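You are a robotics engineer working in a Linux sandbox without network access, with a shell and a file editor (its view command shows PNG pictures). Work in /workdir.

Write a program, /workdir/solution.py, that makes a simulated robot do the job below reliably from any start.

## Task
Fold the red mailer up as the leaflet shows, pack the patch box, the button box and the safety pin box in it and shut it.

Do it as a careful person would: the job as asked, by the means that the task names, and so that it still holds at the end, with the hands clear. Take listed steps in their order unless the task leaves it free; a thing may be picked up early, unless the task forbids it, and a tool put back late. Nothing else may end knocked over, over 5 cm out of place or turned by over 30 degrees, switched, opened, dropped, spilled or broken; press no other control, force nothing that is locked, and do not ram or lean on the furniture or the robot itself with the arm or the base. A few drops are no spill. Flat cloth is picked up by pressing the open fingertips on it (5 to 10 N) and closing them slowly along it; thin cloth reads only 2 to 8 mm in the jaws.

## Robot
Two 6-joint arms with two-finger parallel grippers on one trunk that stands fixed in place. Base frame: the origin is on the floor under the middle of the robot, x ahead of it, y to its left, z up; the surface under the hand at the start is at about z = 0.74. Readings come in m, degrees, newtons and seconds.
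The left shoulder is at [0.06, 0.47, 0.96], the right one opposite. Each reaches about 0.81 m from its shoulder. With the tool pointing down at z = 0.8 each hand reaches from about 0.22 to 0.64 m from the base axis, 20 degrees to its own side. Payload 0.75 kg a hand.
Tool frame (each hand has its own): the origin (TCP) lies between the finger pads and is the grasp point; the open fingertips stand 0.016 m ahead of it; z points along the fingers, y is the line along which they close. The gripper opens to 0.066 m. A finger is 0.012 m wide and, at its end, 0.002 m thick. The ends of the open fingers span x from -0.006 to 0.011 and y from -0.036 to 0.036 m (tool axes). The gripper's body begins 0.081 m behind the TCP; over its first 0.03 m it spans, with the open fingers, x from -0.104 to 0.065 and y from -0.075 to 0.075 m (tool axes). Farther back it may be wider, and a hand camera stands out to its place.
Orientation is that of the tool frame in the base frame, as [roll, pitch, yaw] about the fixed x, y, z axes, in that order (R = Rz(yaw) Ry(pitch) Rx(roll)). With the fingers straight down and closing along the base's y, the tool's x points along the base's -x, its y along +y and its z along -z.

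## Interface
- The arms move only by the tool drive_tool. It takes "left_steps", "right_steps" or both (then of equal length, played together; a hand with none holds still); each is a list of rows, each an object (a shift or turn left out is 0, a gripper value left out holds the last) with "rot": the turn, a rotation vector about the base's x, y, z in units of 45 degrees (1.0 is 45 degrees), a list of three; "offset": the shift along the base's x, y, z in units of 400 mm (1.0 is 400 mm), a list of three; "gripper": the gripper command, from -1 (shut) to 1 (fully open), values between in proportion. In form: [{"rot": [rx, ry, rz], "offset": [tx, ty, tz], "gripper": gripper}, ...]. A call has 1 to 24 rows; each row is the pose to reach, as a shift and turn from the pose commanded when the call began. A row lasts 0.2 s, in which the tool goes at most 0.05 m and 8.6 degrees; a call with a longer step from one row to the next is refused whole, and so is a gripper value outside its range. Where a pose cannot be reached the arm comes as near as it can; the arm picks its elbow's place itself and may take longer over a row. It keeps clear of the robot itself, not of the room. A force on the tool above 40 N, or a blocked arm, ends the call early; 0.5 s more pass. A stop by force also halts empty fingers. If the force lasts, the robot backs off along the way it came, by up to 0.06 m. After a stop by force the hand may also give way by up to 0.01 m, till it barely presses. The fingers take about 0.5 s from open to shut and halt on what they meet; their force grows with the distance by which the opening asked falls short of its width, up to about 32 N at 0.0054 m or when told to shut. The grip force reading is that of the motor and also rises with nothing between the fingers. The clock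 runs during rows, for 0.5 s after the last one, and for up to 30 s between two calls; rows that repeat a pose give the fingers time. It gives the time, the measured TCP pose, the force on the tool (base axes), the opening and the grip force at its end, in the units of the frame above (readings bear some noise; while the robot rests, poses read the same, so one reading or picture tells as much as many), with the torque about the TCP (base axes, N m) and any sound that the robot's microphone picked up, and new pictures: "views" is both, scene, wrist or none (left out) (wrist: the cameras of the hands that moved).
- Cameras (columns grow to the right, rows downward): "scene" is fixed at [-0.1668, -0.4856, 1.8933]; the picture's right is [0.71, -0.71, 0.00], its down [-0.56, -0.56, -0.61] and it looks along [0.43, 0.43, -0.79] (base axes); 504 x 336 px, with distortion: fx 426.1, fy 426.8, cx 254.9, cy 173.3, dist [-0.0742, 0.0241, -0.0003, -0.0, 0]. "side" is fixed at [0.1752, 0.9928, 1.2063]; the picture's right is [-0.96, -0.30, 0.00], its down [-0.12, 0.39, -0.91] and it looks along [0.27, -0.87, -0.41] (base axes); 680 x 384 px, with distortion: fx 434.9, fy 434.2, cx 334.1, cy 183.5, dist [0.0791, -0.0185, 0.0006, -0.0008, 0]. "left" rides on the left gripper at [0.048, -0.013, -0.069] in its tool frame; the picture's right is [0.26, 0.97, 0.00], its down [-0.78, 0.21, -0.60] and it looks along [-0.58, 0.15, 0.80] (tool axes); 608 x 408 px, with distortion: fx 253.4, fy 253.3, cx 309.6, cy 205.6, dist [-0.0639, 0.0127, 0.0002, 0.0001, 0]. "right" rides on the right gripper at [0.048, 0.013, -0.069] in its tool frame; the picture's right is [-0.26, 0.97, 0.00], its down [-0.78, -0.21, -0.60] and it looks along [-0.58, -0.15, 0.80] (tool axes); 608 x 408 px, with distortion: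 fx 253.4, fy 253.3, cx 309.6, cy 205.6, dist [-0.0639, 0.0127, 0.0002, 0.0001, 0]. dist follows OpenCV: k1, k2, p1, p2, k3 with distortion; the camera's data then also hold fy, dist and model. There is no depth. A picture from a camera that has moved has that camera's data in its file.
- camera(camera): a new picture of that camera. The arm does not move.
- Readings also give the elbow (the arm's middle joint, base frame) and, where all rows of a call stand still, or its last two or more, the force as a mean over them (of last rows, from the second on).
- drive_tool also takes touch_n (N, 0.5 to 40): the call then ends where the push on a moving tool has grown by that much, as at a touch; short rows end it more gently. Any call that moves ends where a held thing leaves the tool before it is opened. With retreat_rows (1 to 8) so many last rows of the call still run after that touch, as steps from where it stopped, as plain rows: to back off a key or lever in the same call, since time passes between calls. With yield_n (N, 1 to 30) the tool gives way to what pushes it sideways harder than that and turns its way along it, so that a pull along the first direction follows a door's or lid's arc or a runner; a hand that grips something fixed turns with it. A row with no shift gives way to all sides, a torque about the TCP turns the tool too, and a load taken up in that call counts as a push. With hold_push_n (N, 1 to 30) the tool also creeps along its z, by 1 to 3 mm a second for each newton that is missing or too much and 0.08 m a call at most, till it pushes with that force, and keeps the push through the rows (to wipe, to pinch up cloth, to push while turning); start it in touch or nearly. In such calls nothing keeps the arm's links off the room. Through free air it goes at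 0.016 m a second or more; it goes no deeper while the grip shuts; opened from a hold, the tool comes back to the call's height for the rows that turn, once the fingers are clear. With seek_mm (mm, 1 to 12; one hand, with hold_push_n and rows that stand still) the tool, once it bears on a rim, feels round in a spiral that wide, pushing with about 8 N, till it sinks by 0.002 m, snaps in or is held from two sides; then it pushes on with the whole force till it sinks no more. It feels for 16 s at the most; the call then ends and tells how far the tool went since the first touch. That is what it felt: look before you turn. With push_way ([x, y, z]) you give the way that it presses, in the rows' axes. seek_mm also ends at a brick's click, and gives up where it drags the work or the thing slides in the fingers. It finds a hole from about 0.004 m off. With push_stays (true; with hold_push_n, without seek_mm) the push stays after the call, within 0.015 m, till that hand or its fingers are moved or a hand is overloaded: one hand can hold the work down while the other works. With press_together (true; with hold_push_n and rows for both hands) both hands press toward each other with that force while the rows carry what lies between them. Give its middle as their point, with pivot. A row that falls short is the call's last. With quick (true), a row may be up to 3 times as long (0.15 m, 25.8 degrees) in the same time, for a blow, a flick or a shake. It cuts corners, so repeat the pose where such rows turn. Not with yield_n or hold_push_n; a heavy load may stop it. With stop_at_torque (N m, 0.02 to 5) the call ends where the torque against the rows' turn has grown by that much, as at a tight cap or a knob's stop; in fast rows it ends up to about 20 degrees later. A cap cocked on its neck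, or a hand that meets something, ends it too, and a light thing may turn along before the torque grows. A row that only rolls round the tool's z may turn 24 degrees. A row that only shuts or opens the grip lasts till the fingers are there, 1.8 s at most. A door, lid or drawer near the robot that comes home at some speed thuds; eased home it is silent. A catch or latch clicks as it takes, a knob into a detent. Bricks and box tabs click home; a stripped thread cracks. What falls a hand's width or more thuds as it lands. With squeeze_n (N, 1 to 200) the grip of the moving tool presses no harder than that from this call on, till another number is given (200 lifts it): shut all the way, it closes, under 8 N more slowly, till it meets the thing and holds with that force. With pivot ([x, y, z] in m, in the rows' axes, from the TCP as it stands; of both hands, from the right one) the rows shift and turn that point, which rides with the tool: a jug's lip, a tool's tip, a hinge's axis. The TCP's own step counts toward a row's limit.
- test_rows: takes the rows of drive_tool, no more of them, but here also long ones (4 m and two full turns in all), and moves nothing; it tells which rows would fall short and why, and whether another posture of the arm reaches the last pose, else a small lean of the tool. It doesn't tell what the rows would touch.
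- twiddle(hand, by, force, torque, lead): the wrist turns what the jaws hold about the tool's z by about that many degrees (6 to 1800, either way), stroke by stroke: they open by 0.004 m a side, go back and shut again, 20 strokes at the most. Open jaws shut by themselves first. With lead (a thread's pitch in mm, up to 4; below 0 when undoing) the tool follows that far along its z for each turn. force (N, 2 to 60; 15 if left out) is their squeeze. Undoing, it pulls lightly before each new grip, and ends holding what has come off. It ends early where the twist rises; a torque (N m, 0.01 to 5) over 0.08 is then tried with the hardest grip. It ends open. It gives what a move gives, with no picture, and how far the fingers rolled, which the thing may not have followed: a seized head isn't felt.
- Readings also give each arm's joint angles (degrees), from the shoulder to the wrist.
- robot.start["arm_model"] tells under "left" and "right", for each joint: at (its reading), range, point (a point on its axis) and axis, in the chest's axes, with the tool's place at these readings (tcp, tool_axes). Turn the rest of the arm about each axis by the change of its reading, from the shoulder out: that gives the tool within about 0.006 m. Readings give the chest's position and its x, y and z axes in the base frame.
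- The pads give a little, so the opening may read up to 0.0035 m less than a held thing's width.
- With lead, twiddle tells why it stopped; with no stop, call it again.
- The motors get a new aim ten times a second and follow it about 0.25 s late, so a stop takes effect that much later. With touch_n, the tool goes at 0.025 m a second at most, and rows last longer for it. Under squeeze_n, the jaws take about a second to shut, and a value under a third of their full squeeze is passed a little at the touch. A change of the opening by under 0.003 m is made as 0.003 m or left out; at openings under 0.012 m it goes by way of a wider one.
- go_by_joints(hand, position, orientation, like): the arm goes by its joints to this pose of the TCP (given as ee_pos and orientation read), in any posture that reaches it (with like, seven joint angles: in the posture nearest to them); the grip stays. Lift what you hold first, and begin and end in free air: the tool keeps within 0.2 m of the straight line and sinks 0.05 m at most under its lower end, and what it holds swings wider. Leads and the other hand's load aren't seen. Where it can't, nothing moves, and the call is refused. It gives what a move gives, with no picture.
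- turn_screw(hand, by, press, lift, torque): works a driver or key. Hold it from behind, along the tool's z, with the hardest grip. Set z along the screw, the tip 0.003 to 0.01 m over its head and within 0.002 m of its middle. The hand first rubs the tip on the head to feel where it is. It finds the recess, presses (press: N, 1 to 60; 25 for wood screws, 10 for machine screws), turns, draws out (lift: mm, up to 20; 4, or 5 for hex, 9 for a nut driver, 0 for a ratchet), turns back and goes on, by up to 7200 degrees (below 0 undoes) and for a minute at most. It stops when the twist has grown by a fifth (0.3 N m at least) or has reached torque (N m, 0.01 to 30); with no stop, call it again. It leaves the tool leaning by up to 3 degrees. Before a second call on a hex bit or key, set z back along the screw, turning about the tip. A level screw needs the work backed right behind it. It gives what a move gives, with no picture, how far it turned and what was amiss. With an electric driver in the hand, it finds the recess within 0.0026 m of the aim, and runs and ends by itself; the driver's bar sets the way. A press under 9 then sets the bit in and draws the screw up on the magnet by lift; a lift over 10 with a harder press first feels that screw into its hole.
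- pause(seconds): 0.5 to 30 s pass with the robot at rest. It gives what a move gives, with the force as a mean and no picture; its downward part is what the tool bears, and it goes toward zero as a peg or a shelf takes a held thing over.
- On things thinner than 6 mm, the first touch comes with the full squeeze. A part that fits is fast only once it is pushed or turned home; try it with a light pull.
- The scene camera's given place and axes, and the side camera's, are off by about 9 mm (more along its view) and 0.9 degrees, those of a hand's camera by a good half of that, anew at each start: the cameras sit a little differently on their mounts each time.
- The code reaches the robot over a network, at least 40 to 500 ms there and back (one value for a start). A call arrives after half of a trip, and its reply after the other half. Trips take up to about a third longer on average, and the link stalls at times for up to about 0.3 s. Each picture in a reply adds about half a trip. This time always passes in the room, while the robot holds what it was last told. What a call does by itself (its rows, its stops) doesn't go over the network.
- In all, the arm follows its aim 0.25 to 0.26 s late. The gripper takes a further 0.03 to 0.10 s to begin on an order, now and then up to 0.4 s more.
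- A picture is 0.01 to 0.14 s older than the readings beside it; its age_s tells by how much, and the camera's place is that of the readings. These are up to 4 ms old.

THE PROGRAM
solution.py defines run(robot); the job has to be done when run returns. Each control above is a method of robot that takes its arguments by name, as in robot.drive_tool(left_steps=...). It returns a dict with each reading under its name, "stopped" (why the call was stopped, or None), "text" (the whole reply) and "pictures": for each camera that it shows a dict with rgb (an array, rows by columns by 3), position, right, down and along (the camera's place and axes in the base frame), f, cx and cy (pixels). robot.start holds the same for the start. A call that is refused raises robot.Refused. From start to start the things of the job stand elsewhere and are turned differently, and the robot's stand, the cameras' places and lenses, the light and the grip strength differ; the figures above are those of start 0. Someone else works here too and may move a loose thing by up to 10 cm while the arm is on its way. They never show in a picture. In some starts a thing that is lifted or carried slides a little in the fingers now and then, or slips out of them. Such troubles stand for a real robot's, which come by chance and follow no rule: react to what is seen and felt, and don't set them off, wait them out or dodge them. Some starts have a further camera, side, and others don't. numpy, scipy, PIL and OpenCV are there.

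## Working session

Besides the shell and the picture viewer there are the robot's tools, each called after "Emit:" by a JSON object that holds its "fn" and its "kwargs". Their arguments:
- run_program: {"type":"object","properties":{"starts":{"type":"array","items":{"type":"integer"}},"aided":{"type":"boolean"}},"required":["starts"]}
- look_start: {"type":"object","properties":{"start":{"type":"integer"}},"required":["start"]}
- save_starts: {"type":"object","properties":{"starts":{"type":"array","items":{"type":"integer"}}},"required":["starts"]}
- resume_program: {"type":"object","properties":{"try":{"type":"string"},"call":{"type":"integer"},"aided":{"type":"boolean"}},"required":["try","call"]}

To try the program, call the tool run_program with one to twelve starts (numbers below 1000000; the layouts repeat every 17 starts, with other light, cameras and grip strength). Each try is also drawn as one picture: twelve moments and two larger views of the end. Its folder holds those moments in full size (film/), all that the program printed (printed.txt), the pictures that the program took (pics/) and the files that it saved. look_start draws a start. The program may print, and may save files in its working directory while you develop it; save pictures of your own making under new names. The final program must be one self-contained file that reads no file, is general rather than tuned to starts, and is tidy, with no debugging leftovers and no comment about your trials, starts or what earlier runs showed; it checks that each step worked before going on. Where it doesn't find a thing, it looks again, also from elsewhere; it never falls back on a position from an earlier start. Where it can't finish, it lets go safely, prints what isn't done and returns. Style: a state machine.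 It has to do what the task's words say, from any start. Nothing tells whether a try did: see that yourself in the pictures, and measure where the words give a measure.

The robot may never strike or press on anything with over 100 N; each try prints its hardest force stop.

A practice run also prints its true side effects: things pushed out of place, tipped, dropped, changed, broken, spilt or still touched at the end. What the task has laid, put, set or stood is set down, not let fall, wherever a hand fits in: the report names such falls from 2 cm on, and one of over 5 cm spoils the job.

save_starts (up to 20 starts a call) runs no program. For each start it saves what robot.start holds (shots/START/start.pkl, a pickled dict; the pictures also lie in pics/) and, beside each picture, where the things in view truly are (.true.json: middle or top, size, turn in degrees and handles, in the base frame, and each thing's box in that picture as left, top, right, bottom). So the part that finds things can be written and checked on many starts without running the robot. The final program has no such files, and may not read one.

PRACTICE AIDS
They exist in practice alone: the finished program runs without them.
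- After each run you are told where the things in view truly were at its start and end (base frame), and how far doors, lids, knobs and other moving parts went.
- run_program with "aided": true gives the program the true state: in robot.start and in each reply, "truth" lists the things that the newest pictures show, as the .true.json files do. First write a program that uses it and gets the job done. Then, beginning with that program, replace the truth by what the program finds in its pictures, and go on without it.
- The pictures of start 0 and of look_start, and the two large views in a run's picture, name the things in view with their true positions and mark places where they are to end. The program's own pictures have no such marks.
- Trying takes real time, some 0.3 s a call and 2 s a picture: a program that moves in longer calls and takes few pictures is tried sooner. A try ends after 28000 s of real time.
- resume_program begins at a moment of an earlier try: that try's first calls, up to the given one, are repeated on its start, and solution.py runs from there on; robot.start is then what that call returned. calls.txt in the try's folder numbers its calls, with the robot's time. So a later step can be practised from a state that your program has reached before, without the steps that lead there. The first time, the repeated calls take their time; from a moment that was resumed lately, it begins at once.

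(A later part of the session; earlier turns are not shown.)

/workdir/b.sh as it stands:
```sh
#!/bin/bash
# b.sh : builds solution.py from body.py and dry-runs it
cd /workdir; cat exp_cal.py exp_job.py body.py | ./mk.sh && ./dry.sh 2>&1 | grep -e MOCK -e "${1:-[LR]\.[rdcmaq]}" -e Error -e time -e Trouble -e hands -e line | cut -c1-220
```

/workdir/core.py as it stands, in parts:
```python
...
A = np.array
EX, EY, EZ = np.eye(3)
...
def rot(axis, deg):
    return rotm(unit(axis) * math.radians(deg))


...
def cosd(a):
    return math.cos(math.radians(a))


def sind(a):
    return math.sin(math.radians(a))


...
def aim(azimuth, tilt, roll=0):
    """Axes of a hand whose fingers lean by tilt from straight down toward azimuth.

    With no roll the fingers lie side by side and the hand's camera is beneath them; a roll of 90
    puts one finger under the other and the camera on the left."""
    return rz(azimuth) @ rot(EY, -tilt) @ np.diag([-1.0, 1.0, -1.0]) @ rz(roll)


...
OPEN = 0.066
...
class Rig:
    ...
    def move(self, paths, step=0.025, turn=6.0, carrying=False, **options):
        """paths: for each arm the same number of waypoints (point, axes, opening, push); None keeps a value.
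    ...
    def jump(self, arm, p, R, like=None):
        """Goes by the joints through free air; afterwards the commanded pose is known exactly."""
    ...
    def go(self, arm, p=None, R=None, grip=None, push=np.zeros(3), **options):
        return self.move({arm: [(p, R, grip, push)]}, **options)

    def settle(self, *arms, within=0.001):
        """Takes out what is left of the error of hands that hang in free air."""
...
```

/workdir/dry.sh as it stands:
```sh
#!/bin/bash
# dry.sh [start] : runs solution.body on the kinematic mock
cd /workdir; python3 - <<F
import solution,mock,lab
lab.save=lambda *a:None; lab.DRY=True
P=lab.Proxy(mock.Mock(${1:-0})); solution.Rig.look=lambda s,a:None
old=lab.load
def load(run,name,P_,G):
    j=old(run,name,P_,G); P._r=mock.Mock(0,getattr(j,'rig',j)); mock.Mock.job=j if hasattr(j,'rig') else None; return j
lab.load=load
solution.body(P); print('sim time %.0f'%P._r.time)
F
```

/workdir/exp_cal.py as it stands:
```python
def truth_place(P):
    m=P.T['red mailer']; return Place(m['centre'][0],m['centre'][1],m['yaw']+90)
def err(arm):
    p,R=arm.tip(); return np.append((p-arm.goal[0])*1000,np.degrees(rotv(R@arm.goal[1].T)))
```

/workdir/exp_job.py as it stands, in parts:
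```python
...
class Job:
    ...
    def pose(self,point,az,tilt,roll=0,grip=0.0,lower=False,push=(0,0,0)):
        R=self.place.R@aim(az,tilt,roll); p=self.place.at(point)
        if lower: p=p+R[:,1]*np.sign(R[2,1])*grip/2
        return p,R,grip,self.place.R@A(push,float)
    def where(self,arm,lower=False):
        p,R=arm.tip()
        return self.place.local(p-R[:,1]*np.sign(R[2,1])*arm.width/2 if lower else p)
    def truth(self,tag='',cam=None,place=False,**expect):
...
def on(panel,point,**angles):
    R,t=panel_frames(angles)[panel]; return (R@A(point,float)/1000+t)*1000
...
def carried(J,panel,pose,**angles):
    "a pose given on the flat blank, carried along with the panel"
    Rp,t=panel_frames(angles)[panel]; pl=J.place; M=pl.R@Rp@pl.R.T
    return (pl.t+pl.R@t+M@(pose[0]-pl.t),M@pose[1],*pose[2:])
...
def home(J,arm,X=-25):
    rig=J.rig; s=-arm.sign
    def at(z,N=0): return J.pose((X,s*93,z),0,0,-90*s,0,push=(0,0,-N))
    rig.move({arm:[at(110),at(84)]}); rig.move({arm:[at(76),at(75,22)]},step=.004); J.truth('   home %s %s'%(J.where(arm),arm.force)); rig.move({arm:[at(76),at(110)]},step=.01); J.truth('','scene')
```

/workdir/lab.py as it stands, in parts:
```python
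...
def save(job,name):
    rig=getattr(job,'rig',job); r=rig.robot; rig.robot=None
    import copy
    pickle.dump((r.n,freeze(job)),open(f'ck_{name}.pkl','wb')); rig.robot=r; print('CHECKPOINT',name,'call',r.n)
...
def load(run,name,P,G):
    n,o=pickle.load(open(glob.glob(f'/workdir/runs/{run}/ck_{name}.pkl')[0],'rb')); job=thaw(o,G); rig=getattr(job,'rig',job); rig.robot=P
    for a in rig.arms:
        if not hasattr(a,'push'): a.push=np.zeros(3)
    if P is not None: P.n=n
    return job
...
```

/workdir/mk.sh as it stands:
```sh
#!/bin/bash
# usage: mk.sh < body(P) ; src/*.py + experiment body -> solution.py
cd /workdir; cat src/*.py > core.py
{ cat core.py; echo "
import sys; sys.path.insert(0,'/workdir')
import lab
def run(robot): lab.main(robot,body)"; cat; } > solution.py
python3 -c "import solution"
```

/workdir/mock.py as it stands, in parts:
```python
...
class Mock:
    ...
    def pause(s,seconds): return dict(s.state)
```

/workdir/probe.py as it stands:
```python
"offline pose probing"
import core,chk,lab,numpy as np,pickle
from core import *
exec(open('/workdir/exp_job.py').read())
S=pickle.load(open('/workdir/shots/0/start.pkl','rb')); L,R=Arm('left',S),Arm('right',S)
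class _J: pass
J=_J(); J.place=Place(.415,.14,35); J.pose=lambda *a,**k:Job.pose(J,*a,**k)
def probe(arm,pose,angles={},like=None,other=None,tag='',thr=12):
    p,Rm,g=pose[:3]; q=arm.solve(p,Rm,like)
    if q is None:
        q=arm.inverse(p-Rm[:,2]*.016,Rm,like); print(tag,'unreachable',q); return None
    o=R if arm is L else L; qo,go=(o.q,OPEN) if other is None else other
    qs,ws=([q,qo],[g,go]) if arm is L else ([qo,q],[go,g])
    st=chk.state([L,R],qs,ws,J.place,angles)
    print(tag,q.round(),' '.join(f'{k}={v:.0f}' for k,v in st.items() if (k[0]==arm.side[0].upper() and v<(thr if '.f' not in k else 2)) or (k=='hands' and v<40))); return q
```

```bash
cd /workdir
cat >> exp_job.py <<'E'
def top_hold(J,arm,X=-10,force=12,tilt=62):
    rig=J.rig; s=-arm.sign
    def at(up,N=0,out=0): return J.pose((X,s*(96.3-4.9*cosd(tilt)+out),76+4.9*sind(tilt)+up),-90*s,tilt,0,OPEN,push=(0,0,-N))
    rig.move({arm:[at(25,out=50),at(8)]}); rig.settle(arm); rig.move({arm:[at(0),at(0,force)]},step=.004); print('hold',J.where(arm),arm.force)
def top_unhold(J,arm):
    p,R=arm.goal; s=-arm.sign; J.rig.move({arm:[(p,R,None),(p+EZ*.01,R,None),(p+J.place.R@A([0,s*.09,.04]),R,None)]})
def tuck_fold(J,arm,lid=-13,peak=112):
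    rig=J.rig; s=-arm.sign
    def at(l,t,g=0,out=0): return carried(J,'tuck',J.pose((283,s*(64+out),1.5),-90*s,90,90*s,g),back=89,lid=l,tuck=t)
    def show(tag,**k): J.truth('   %s %s %s w=%.1f'%(tag,J.where(arm),J.place.R.T@arm.force,arm.width*1000),'scene',**k)
    rig.jump(arm,*at(lid,0,out=110)[:2]); print(arm.q); rig.move({arm:[at(lid,0,.05,60),at(lid,0,.05),at(lid,0)]}); show('pinch')
    rig.move({arm:[at(lid,t) for t in np.linspace(0,peak,7)[1:]]},turn=8); show('folded',tuck=peak); rig.robot.pause(seconds=2)
    rig.move({arm:[at(lid,85),at(lid,60),at(lid,60,.03),at(lid,60,.03,70)]},turn=8); show('free',tuck=58)
def wing(J,arm,lid=-13,peak=160,wait=2):
    rig=J.rig; s=-arm.sign; w='lr'[s<0]+'w'; r=42
    def at(l,a,margin=None,out=0):
        n=r*sind(a)+1.5*abs(cosd(a)); g=66 if margin is None else min(66,n+1.5+margin)
        if a<90: n=r*sind(a)-4*cosd(a)
        R=rot(EZ,-15*s)@aim(-90*s,90,-90*s)
        return carried(J,'lid',(J.place.at(200,s*(87.2+r*cosd(a)+1.5*sind(a)+out),1.5+n-g/2),J.place.R@R,g/1000),back=89,lid=l)
    def show(tag,**k): J.truth('   %s %s %s w=%.1f'%(tag,J.where(arm),J.place.R.T@arm.force,arm.width*1000),'scene',**k)
    rig.jump(arm,*at(lid,-25,out=80)[:2]); print(arm.q); rig.move({arm:[at(lid,-25,out=50),at(lid,-25)]})
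    for l,a,m in ((lid+8,10,None),(lid+16,35,None),(lid+16,65,None),(lid+14,95,None),(lid+12,120,8),(lid+10,142,2),(lid+10,peak,0)):
        rig.move({arm:[at(l,a,m)]},step=.01); show('%d %d'%(l,a),lid=l,**{w:a})
    rig.robot.pause(seconds=wait); l=lid+10
    rig.move({arm:[at(l,135,6),at(l,110,10),at(l,85),at(l,70),at(l,70,out=60)]},step=.012); show('free',**{w:90})
def shut(J,arm,lid=-3,Y=35):
    rig=J.rig; s=-arm.sign
    def at(l,t,off=0,r=36):
        return J.pose(on('tuck',(247+r,s*Y,-2.5-off),back=89,lid=l,tuck=t),-35*s,np.interp(l,(0,50),(25,55)))
    def show(tag,**k): J.truth('   %s %s %s'%(tag,J.where(arm),J.place.R.T@arm.force),'scene',**k)
    p=at(lid,58,35); rig.go(arm,*J.pose((20,s*190,290),-70*s,45)); rig.go(arm,*p)
    for l,t in ((lid,58),(15,80),(30,100),(44,116),(52,120),(59,117),(66,111)):
        rig.move({arm:[at(l,t)]},step=.008); show('%d %d'%(l,t),lid=l,tuck=t)
    rig.move({arm:[at(66,111,25)]},step=.006); show('free')
    def press(l,N=0): return J.pose(on('lid',(132.2+92,s*Y,-2),back=89,lid=l),-35*s,25,push=(0,0,-N))
    rig.move({arm:[J.pose((-75,s*Y,150),-35*s,35),press(48)]})
    for l in (66,76,85,92): rig.move({arm:[press(l,3)]},step=.006); show('press %d'%l,lid=l,tuck=90)
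    rig.robot.pause(seconds=5); rig.move({arm:[press(80),press(50)]},step=.008); show('free')
E
cat > body.py <<'E'
def body(P):
    J=lab.load('040_start0','L',P,globals()); rig=J.rig; L,R=rig.arms; J.truth('',place=True,lid=-13)
    p,Rm=L.goal; rig.move({L:[(p,Rm,0),(p,Rm,.03),(p+EZ*.06,Rm,.03)]}); rig.go(L,*J.pose((-40,190,150),0,0,180)); rig.jump(L,*J.pose((-10,170,120),-90,62)[:2]); J.truth('','scene',place=True); top_hold(J,L)
    rig.go(R,*J.pose((-40,-190,200),0,0,90)); tuck_fold(J,R); lab.save(J,'M'); wing(J,R); lab.save(J,'N')
    top_unhold(J,L); top_hold(J,R); wing(J,L,-5); lab.save(J,'O'); shut(J,L); top_unhold(J,R); J.truth('','scene'); J.truth('','side'); lab.save(J,'P')
E
./b.sh '.' | sed 's/L.f[+-]:l[oitf]e*=[01]//g' | grep -v 'drive *$' | grep '~\|MOCK\|rror\|^\[\|Troub\|line'
```

```text
[13.3 35.7 99.7 95.3 83.3 56.8]
      ~ drive      R.f+:tuck=0 R.f-:tuck=0
      ~ drive      R.f+:tuck=0 R.f-:rw=0
      ~ drive      R.f-:tuck=0 R.f-:rw=0
      ~ jump     
[   9.7   45.9   86.    77.8   78.3 -117.3]
      ~ drive      R.f+:rw=0
      ~ drive      R.f+:rw=0 R.f-:lid=0
      ~ drive R.f+:rfe=0 R.f+:ro=0 R.f+:rt=0 R.f-:ro=0 R.f-:rt=0
      ~ jump R.f+:rfe=0 R.f+:ro=0 R.f+:rt=0 R.f-:ro=0 R.f-:rt=1
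[   5.8   37.2  101.4   85.3   74.8 -130.9]
      ~ drive L.f-:lw=1 R.f+:rfe=0 R.f+:ro=0 R.f+:rt=0 R.f-:ro=0 R.f-:rt=1
      ~ drive R.f+:rfe=0 R.f+:ro=0 R.f+:rt=0 R.f-:ro=0 R.f-:rt=1
      ~ drive L.f-:lw=0 R.f+:rfe=0 R.f+:ro=0 R.f+:rt=0 R.f-:ro=0 R.f-:rt=1
      ~ drive L.f+:lid=0 L.f-:lw=0 R.f+:rfe=0 R.f+:ro=0 R.f+:rt=0 R.f-:ro=0 R.f-:rt=1
      ~ drive R.f+:rfe=0 R.f+:ro=0 R.f+:rt=0 R.f-:ro=0 R.f-:rt=1
      ~ drive L.f+:tuck=0 L.f-:tuck=0 R.f+:rfe=0 R.f+:ro=0 R.f+:rt=0 R.f-:ro=0 R.f-:rt=1
      ~ drive R.f+:rfe=0 R.f+:ro=0 R.f+:rt=0 R.f-:ro=0 R.f-:rt=1
      ~ drive L.cam-stand=10 R.f+:rfe=0 R.f+:ro=0 R.f+:rt=0 R.f-:ro=0 R.f-:rt=1
      ~ drive L.cam-stand=0 R.f+:rfe=0 R.f+:ro=0 R.f+:rt=0 R.f-:ro=0 R.f-:rt=1
      ~ drive L.f+:lid=0 L.f-:lid=0 R.f+:rfe=0 R.f+:ro=0 R.f+:rt=0 R.f-:ro=0 R.f-:rt=1
      ~ drive L.f+:lid=0 L.f+:tuck=0 L.f-:lid=0 L.f-:tuck=0 R.f+:rfe=0 R.f+:ro=0 R.f+:rt=0 R.f-:ro=0 R.f-:rt=1
      ~ drive L.f+:lid=0 L.f+:tuck=1 L.f-:lid=0 L.f-:tuck=0 R.f+:rfe=0 R.f+:ro=0 R.f+:rt=0 R.f-:ro=0 R.f-:rt=1
      ~ drive L.f+:lid=0 L.f-:lid=0 L.f-:tuck=1 R.f+:rfe=0 R.f+:ro=0 R.f+:rt=0 R.f-:ro=0 R.f-:rt=1
      ~ drive R.f+:rfe=0 R.f+:ro=0 R.f+:rt=0 R.f-:ro=0 R.f-:rt=1
```

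```bash
cd /workdir && ls && wc -l src/*.py exp_*.py body.py chk.py probe.py lab.py b.sh
```

```text
__pycache__
b.sh
body.py
body_keep.py
chk.py
core.py
dev.py
dry.sh
exp_cal.py
exp_job.py
keep_front.py
kin.py
lab.py
lib0.py
mk.sh
mock.py
pics
probe.py
runs
sheet.py
shots
solution.py
src
start0
t1.py
t10.py
t11.py
t12.py
t2.py
t3.py
t4.py
t5.py
t6.py
t7.py
t8.py
t9.py
up.py
v
vis.py
  128 src/a_geometry.py
  160 src/b_vision.py
  285 src/c_arm.py
    4 exp_cal.py
  182 exp_job.py
    5 body.py
   49 chk.py
   15 probe.py
   57 lab.py
    3 b.sh
  888 total
```

```bash
cd /workdir && cat exp_job.py
```

```text
NAMES={'front':'front wall','back':'back wall','lid':'lid','tuck':'tuck flap'}
for _s,_w in (('l','left'),('r','right')):
    NAMES.update({_s+'fe':_w+' front ear',_s+'be':_w+' back ear',_s+'w':_w+' lid wing',_s+'o':_w+' outer wall',_s+'t':_w+' wall top',_s+'i':_w+' inner wall'})
class Job:
    def __init__(self,rig):
        self.rig=rig; self.place=rig.place; self.angles={}
        if lab.DRY:
            import mock; mock.Mock.job=self
    def pose(self,point,az,tilt,roll=0,grip=0.0,lower=False,push=(0,0,0)):
        R=self.place.R@aim(az,tilt,roll); p=self.place.at(point)
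        if lower: p=p+R[:,1]*np.sign(R[2,1])*grip/2
        return p,R,grip,self.place.R@A(push,float)
    def where(self,arm,lower=False):
        p,R=arm.tip()
        return self.place.local(p-R[:,1]*np.sign(R[2,1])*arm.width/2 if lower else p)
    def truth(self,tag='',cam=None,place=False,**expect):
        P=self.rig.robot
        if lab.DRY:
            self.angles.update(expect); print(tag); return
        if cam: P.camera(camera=cam)
        for k,n in NAMES.items():
            if n in P.T: self.angles[k]=P.T[n]['now']
        m=P.T.get('red mailer'); s=''
        if m:
            s='at %s yaw %+.0f tilt %s'%(self.place.local(m['centre']).round(),m['yaw']+90-self.place.yaw,m['tilt'])
            if place: self.place=exact_place(P)
        print('[%d]'%P.n,tag,s,' '.join('%s=%.0f'%(k,v) if abs(v)>5 else '%s=%.1f'%(k,v) for k,v in self.angles.items() if abs(v)>.5 and NAMES[k] in P.T))
    def snap(self):
        if lab.DRY: self.rig.robot._r.snap()
def exact_place(P):
    m=P.T['red mailer']; pl=truth_place(P); U=[(0,0)]; V=[m['centre'][:2]]
    for n,u in (('front wall',(-59,0)),('back wall',(59,0)),('left outer wall',(0,98.3)),('right outer wall',(0,-98.3))):
        if n in P.T: U.append(u); V.append(P.T[n]['pivot'][:2])
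    U=A(U)/1000; V=A(V); f=least_squares(lambda x:np.append((U@rz(x[2])[:2,:2].T+x[:2]-V).ravel(),(x[2]-pl.yaw)*.001),[pl.x,pl.y,pl.yaw]); return Place(*f.x)
def drag(J,arm,pt,goal,az=90,grip=.045,tilt=0,depth=7):
    rig=J.rig; pl=J.place
    rig.go(arm,*J.pose((*pt,25),az,tilt,grip=grip)); rig.go(arm,*J.pose((*pt,3-depth),az,tilt,grip=grip),step=.006); way=[]
    for s in np.linspace(0,1,5)[1:]:
        J.place=Place(pl.x+(goal.x-pl.x)*s,pl.y+(goal.y-pl.y)*s,pl.yaw+(goal.yaw-pl.yaw)*min(1,s*1.2)); way.append(J.pose((*pt,3-depth),az,tilt,grip=grip))
    rig.move({arm:way},step=.01,turn=2); rig.go(arm,*J.pose((*pt,25),az,tilt,grip=grip))
def hold(J,arm,pt,az,tilt,roll=0,force=20,jump=True,grip=OPEN,up=60):
    rig=J.rig; z=3+(5 if roll==0 else 2.3)*sind(tilt)
    (rig.jump if jump else rig.go)(arm,*J.pose((*pt,up),az,tilt,roll)[:2]); rig.go(arm,*J.pose((*pt,15),az,tilt,roll,grip))
    rig.move({arm:[J.pose((*pt,z),az,tilt,roll,grip),J.pose((*pt,z),az,tilt,roll,grip,push=(0,0,-force))]},step=.006); print('hold',J.where(arm),arm.force)
def unhold(J,arm,up=60):
    p,R=arm.goal; J.rig.move({arm:[(p,R,None),(p+EZ*.01,R,None),(p+EZ*up/1000,R,None)]})
def on(panel,point,**angles):
    R,t=panel_frames(angles)[panel]; return (R@A(point,float)/1000+t)*1000
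def pry(J,arm,panel,edge,out,holder,roll,angle=45,F=8,tilt=10,g=OPEN,hinge=None):
    "edge: (X,Y) on the panel's edge; out: azimuth of its outward normal"
    rig=J.rig; n=A([cosd(out),sind(out),0]); z=2.3*sind(tilt); hinge=hinge or panel
    def at(gap,Z,a=0,F=0,N=0):
        p=on(panel,A([*edge,Z])+n*gap,**{hinge:a}); d=unit(A([*holder,1.5])-A([*edge,1.5])); d=panel_frames({hinge:a})[panel][0]@d
        return J.pose(p,out+180,tilt,roll,g,True,push=d*F-EZ*N)
    def show(tag): J.truth('   %s %s %s'%(tag,J.where(arm,True),J.place.R.T@arm.force))
    rig.move({arm:[at(8,25)]}); rig.move({arm:[at(6,6),at(5.5,z),at(5.5,z,N=1.5)]},step=.005); show('down'); z=J.where(arm,True)[2]
    rig.move({arm:[at(-1.5,z,F=3,N=3),at(-1.5,z,F=F+2,N=3)]},step=.003); show('push')
    rig.move({arm:[at(-1.5,z,a,F) for a in np.linspace(0,angle,6)[1:]]},step=.005); show('lift')
    rig.move({arm:[at(0,z,angle),at(10,z,angle)]},step=.005); show('free')
def lever(J,arm,panel,edge,out,roll,lean=0,angle=36,N=15,S=16,wait=4,gap=3):
    rig=J.rig; n=A([cosd(out),sind(out),0]); R0=rot(n,lean)@aim(out+180,1.9,roll); z=2.05+4.9*sind(abs(lean))
    def at(gap,up=0,a=0,N=0,grip=OPEN):
        Rp,t=panel_frames({panel:a})[panel]; p=A([*edge,z+up])+n*(gap-33)
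        return J.place.at((Rp@p/1000+t)*1000),J.place.R@Rp@R0,grip,-EZ*N
    def show(tag): J.truth('   %s %s %s w=%.1f'%(tag,J.where(arm,True),J.place.R.T@arm.force,arm.width*1000))
    rig.go(arm,*at(gap,30)); rig.go(arm,*at(gap,5),step=.01); rig.settle(arm); rig.move({arm:[at(gap),at(gap,N=N)]},step=.005); show('down')
    rig.move({arm:[at(gap/2-1,N=N,grip=.052)]*4},squeeze_n=S); show('shut')
    rig.move({arm:[at(gap/2-1,0,a,N,.052) for a in angle*np.linspace(0,1,4)[1:]]},turn=3); show('lift')
    rig.robot.pause(seconds=wait)
    rig.move({arm:[at(gap/2-1,0,angle*.5,N/2,.052),at(gap,0,angle*.5,2),at(gap,4,angle*.5),at(gap,30,angle*.5)]},squeeze_n=S); rig.move({arm:[(None,None,None)]},squeeze_n=200); show('free')
def carried(J,panel,pose,**angles):
    "a pose given on the flat blank, carried along with the panel"
    Rp,t=panel_frames(angles)[panel]; pl=J.place; M=pl.R@Rp@pl.R.T
    return (pl.t+pl.R@t+M@(pose[0]-pl.t),M@pose[1],*pose[2:])
def flipped(arm,pose):
    q=arm.inverse(pose[0]-pose[1][:,2]*.016,pose[1])*[1,1,1,1,-1,1]+[0,0,0,180,0,180]; return (q+180)%360-180
def stand_on(J,arm,Y,X=-15,force=18):
    rig=J.rig; s=-arm.sign
    def at(z,N=0): return J.pose((X,Y,z),0,0,180,OPEN,push=(0,0,-N))
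    rig.go(arm,*at(130)); rig.go(arm,*at(12)); rig.move({arm:[at(3),at(3,force)]},step=.005); print('hold',J.where(arm),arm.force)
def ear(J,arm,wall,peak=156,wait=5):
    rig=J.rig; s=-arm.sign; e='lr'[s<0]+wall[0]+'e'; k=1 if wall=='back' else -1
    def at(a,back=0,up=0):
        az=np.interp(a,(0,90,155),(-100,-88,-80) if k>0 else (-87,-88,-96))
        r=np.interp(a,(30,100),(47,36)); p,R,g,f=J.pose(on(e,(k*(72+up),s*(95+r),-3),**{e:a,wall:88}),s*az,56); return p-R[:,2]*back/1000,R,g,f
    def show(tag,**k): J.truth('   %s %s %s'%(tag,J.where(arm),J.place.R.T@arm.force),arm.side,**k)
    rig.move({arm:[at(-32,back=70),at(-32)]}); show('behind')
    rig.move({arm:[at(a) for a in (0,30,60,90)]},step=.01); show('swept',**{e:90})
    rig.move({arm:[at(a) for a in (115,140,peak)]},step=.008); show('folded',**{e:peak})
    rig.robot.pause(seconds=wait)
    rig.move({arm:[at(135),at(110),at(85),at(72),at(72,back=70)]},step=.012); show('free',**{e:88})
def side_wall(J,arm,X=-10,lean=18,stage=0):
    rig=J.rig; s=-arm.sign; o,t,i=('lr'[s<0]+k for k in 'oti'); Q=rot(EY,-lean)
    def show(tag,cam='scene',**k): J.truth('   %s %s %s w=%.1f'%(tag,J.where(arm),J.place.R.T@arm.force,arm.width*1000),cam,**k)
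    def jaws(p,tilt,g,end):
        "end: +1 puts the upper fingertip at p, -1 the lower one"
        R=rot(EX,-s*tilt)@Q@aim(-90*s,0,-90*s); c=A([0,-s*cosd(tilt),sind(tilt)])
        return J.place.at(A(p)-end*c*g/2),J.place.R@R,g/1000
    def pinch(a,b,g=0,off=0,r=52): return jaws(on(i,(X,s*(178.2+r),1.5+off),**{o:a,i:b}),90-a-b,g,0)
    if stage==0:
        rig.go(arm,*J.pose((0,s*230,110),-90*s,30,0,OPEN)); rig.jump(arm,*J.pose((0,s*215,70),-90*s,2,90*s)[:2])
        lever(J,arm,i,(0,s*248.5),90*s,90*s,0,34,wait=6); show('levered',**{i:13})
        rig.go(arm,*J.pose((0,s*230,110),-90*s,0,90*s,OPEN)); rig.jump(arm,*jaws((X,s*265,60),45,66,-1)[:2]); print(arm.q)
        rig.move({arm:[jaws((X,s*260,20),52,66,-1),jaws((X,s*256,6),54,66,-1),jaws((X,s*232,6),54,66,-1)]},step=.01)
        rig.move({arm:[pinch(0,34,50,23),pinch(0,40,12,4),pinch(2,41)]},step=.005); show('pinch',**{i:41})
        rig.move({arm:[pinch(15,33),pinch(30,25),pinch(45,20),pinch(60,15),pinch(75,11),pinch(90,8)]},step=.012); show('up',**{o:90,i:8})
        rig.robot.pause(seconds=3)
        rig.move({arm:[pinch(70,10),pinch(50,12),pinch(50,12,30),pinch(50,12,30,r=95)]},step=.015); show('free',**{o:50,i:12})
        rig.move({arm:[jaws((X,s*235,125),55,66,1)]}); lab.save(J,'H')
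    def roll(a,psi,tilt):
        r=np.interp(psi,(92,145),(52,59)); U=on(i,(X,s*(178.2+r),-.5),**{o:a,t:psi/2,i:psi/2}); d=np.interp(psi,(120,160),(103.5,101))-s*U[1]
        return jaws(U,tilt,66 if psi<100 else min(66,d/cosd(tilt)),1)
    rig.move({arm:[jaws((X,s*215,112),58,66,1)]})
    for a,psi,tilt in ((50,12,58),(70,25,52),(86,50,40),(90,70,27),(90,92,17),(90,120,14),(90,145,9),(90,160,3)):
        rig.move({arm:[roll(a,psi,tilt)]},step=.008); show('roll %d %d'%(a,psi),None,**{o:a,t:psi/2,i:psi/2})
    rig.move({arm:[jaws((X,s*92,18),0,14,0),jaws((X,s*95,21),0,0,0),jaws((X,s*95,21),0,0,0)]}); show('squeeze',**{t:90,i:90}); J.truth('',arm.side)
    rig.move({arm:[jaws((X,s*95,21),0,0,0)]*3},squeeze_n=4); show('eased',None)
    rig.move({arm:[jaws((X,s*95,14),0,0,0)]},step=.003,squeeze_n=4); show('down',None); J.truth('',arm.side)
    rig.move({arm:[jaws((X,s*95,14),0,24,0)]*2},squeeze_n=200); show('open',None)
    rig.move({arm:[jaws((X,s*92,14),0,40,0),jaws((X,s*92,100),0,40,0)]}); show('off'); home(J,arm)
def nudge(J,arm,wall):
    rig=J.rig; s=-arm.sign; (X0,X1,X2),Y,z={'back':((112,38,85),138,138),'front':((-95,-63,-80),89,48)}[wall]
    def at(X,back=0):
        p,R,g,f=J.pose((X,s*Y,z),s*(-95 if wall=='back' else -90),56); return p-R[:,2]*back/1000,R,g,f
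    rig.move({arm:[at(X0,60),at(X0)]}); rig.move({arm:[at(X1)]},step=.008); J.truth('nudged %s %s'%(J.where(arm),J.place.R.T@arm.force),'scene',**{wall:87})
    rig.move({arm:[at(X2)]},step=.006); rig.move({arm:[at(X2,60)]}); J.truth('   ','scene')
def lid_back(J,arm):
    rig=J.rig; s=-arm.sign; w='lr'[s<0]+'w'
    def at(b,l,g=0,out=0,wa=0):
        R=rot(EZ,-15*s)@aim(-90*s,90,-90*s)
        return carried(J,w,(J.place.at(195,s*(122+out),1.5),J.place.R@R,g),back=b,lid=l,**{w:wa})
    def show(tag,**k): J.truth('   %s %s %s'%(tag,J.where(arm),J.place.R.T@arm.force),'scene',**k)
    rig.move({arm:[at(76,6,.05,60),at(76,6,.05),at(76,6)]}); show('pinch')
    rig.move({arm:[at(84,-15),at(88,-30),at(90,-45)]},step=.008); show('bent',back=90,lid=-45); rig.robot.pause(seconds=4)
    rig.move({arm:[at(90,-30),at(89,-17),at(89,-17,.04),at(89,-17,.04,60)]},step=.01); show('free',back=88,lid=-14)
def pinch_wall(J,arm,X=-25,z=50,force=12):
    rig=J.rig; s=-arm.sign
    def at(z,g,N=0): return J.pose((X,s*95,z),0,0,180,g,push=(0,0,-N))
    rig.go(arm,*at(130,.04)); rig.go(arm,*at(z,.04)); rig.move({arm:[at(z,0),at(z,0),at(z,0,force)]}); print('hold',J.where(arm),arm.force,arm.width)
def home(J,arm,X=-25):
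    rig=J.rig; s=-arm.sign
    def at(z,N=0): return J.pose((X,s*93,z),0,0,-90*s,0,push=(0,0,-N))
    rig.move({arm:[at(110),at(84)]}); rig.move({arm:[at(76),at(75,22)]},step=.004); J.truth('   home %s %s'%(J.where(arm),arm.force)); rig.move({arm:[at(76),at(110)]},step=.01); J.truth('','scene')
def top_hold(J,arm,X=-10,force=12,tilt=62):
    rig=J.rig; s=-arm.sign
    def at(up,N=0,out=0): return J.pose((X,s*(96.3-4.9*cosd(tilt)+out),76+4.9*sind(tilt)+up),-90*s,tilt,0,OPEN,push=(0,0,-N))
    rig.move({arm:[at(25,out=50),at(8)]}); rig.settle(arm); rig.move({arm:[at(0),at(0,force)]},step=.004); print('hold',J.where(arm),arm.force)
def top_unhold(J,arm):
    p,R=arm.goal; s=-arm.sign; J.rig.move({arm:[(p,R,None),(p+EZ*.01,R,None),(p+J.place.R@A([0,s*.09,.04]),R,None)]})
def tuck_fold(J,arm,lid=-13,peak=112):
    rig=J.rig; s=-arm.sign
    def at(l,t,g=0,out=0): return carried(J,'tuck',J.pose((283,s*(64+out),1.5),-90*s,90,90*s,g),back=89,lid=l,tuck=t)
    def show(tag,**k): J.truth('   %s %s %s w=%.1f'%(tag,J.where(arm),J.place.R.T@arm.force,arm.width*1000),'scene',**k)
    rig.jump(arm,*at(lid,0,out=110)[:2]); print(arm.q); rig.move({arm:[at(lid,0,.05,60),at(lid,0,.05),at(lid,0)]}); show('pinch')
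    rig.move({arm:[at(lid,t) for t in np.linspace(0,peak,7)[1:]]},turn=8); show('folded',tuck=peak); rig.robot.pause(seconds=2)
    rig.move({arm:[at(lid,85),at(lid,60),at(lid,60,.03),at(lid,60,.03,70)]},turn=8); show('free',tuck=58)
def wing(J,arm,lid=-13,peak=160,wait=2):
    rig=J.rig; s=-arm.sign; w='lr'[s<0]+'w'; r=42
    def at(l,a,margin=None,out=0):
        n=r*sind(a)+1.5*abs(cosd(a)); g=66 if margin is None else min(66,n+1.5+margin)
        if a<90: n=r*sind(a)-4*cosd(a)
        R=rot(EZ,-15*s)@aim(-90*s,90,-90*s)
        return carried(J,'lid',(J.place.at(200,s*(87.2+r*cosd(a)+1.5*sind(a)+out),1.5+n-g/2),J.place.R@R,g/1000),back=89,lid=l)
    def show(tag,**k): J.truth('   %s %s %s w=%.1f'%(tag,J.where(arm),J.place.R.T@arm.force,arm.width*1000),'scene',**k)
    rig.jump(arm,*at(lid,-25,out=80)[:2]); print(arm.q); rig.move({arm:[at(lid,-25,out=50),at(lid,-25)]})
    for l,a,m in ((lid+8,10,None),(lid+16,35,None),(lid+16,65,None),(lid+14,95,None),(lid+12,120,8),(lid+10,142,2),(lid+10,peak,0)):
        rig.move({arm:[at(l,a,m)]},step=.01); show('%d %d'%(l,a),lid=l,**{w:a})
    rig.robot.pause(seconds=wait); l=lid+10
    rig.move({arm:[at(l,135,6),at(l,110,10),at(l,85),at(l,70),at(l,70,out=60)]},step=.012); show('free',**{w:90})
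def shut(J,arm,lid=-3,Y=35):
    rig=J.rig; s=-arm.sign
    def at(l,t,off=0,r=36):
        return J.pose(on('tuck',(247+r,s*Y,-2.5-off),back=89,lid=l,tuck=t),-35*s,np.interp(l,(0,50),(25,55)))
    def show(tag,**k): J.truth('   %s %s %s'%(tag,J.where(arm),J.place.R.T@arm.force),'scene',**k)
    p=at(lid,58,35); rig.go(arm,*J.pose((20,s*190,290),-70*s,45)); rig.go(arm,*p)
    for l,t in ((lid,58),(15,80),(30,100),(44,116),(52,120),(59,117),(66,111)):
        rig.move({arm:[at(l,t)]},step=.008); show('%d %d'%(l,t),lid=l,tuck=t)
    rig.move({arm:[at(66,111,25)]},step=.006); show('free')
    def press(l,N=0): return J.pose(on('lid',(132.2+92,s*Y,-2),back=89,lid=l),-35*s,25,push=(0,0,-N))
    rig.move({arm:[J.pose((-75,s*Y,150),-35*s,35),press(48)]})
    for l in (66,76,85,92): rig.move({arm:[press(l,3)]},step=.006); show('press %d'%l,lid=l,tuck=90)
    rig.robot.pause(seconds=5); rig.move({arm:[press(80),press(50)]},step=.008); show('free')
```

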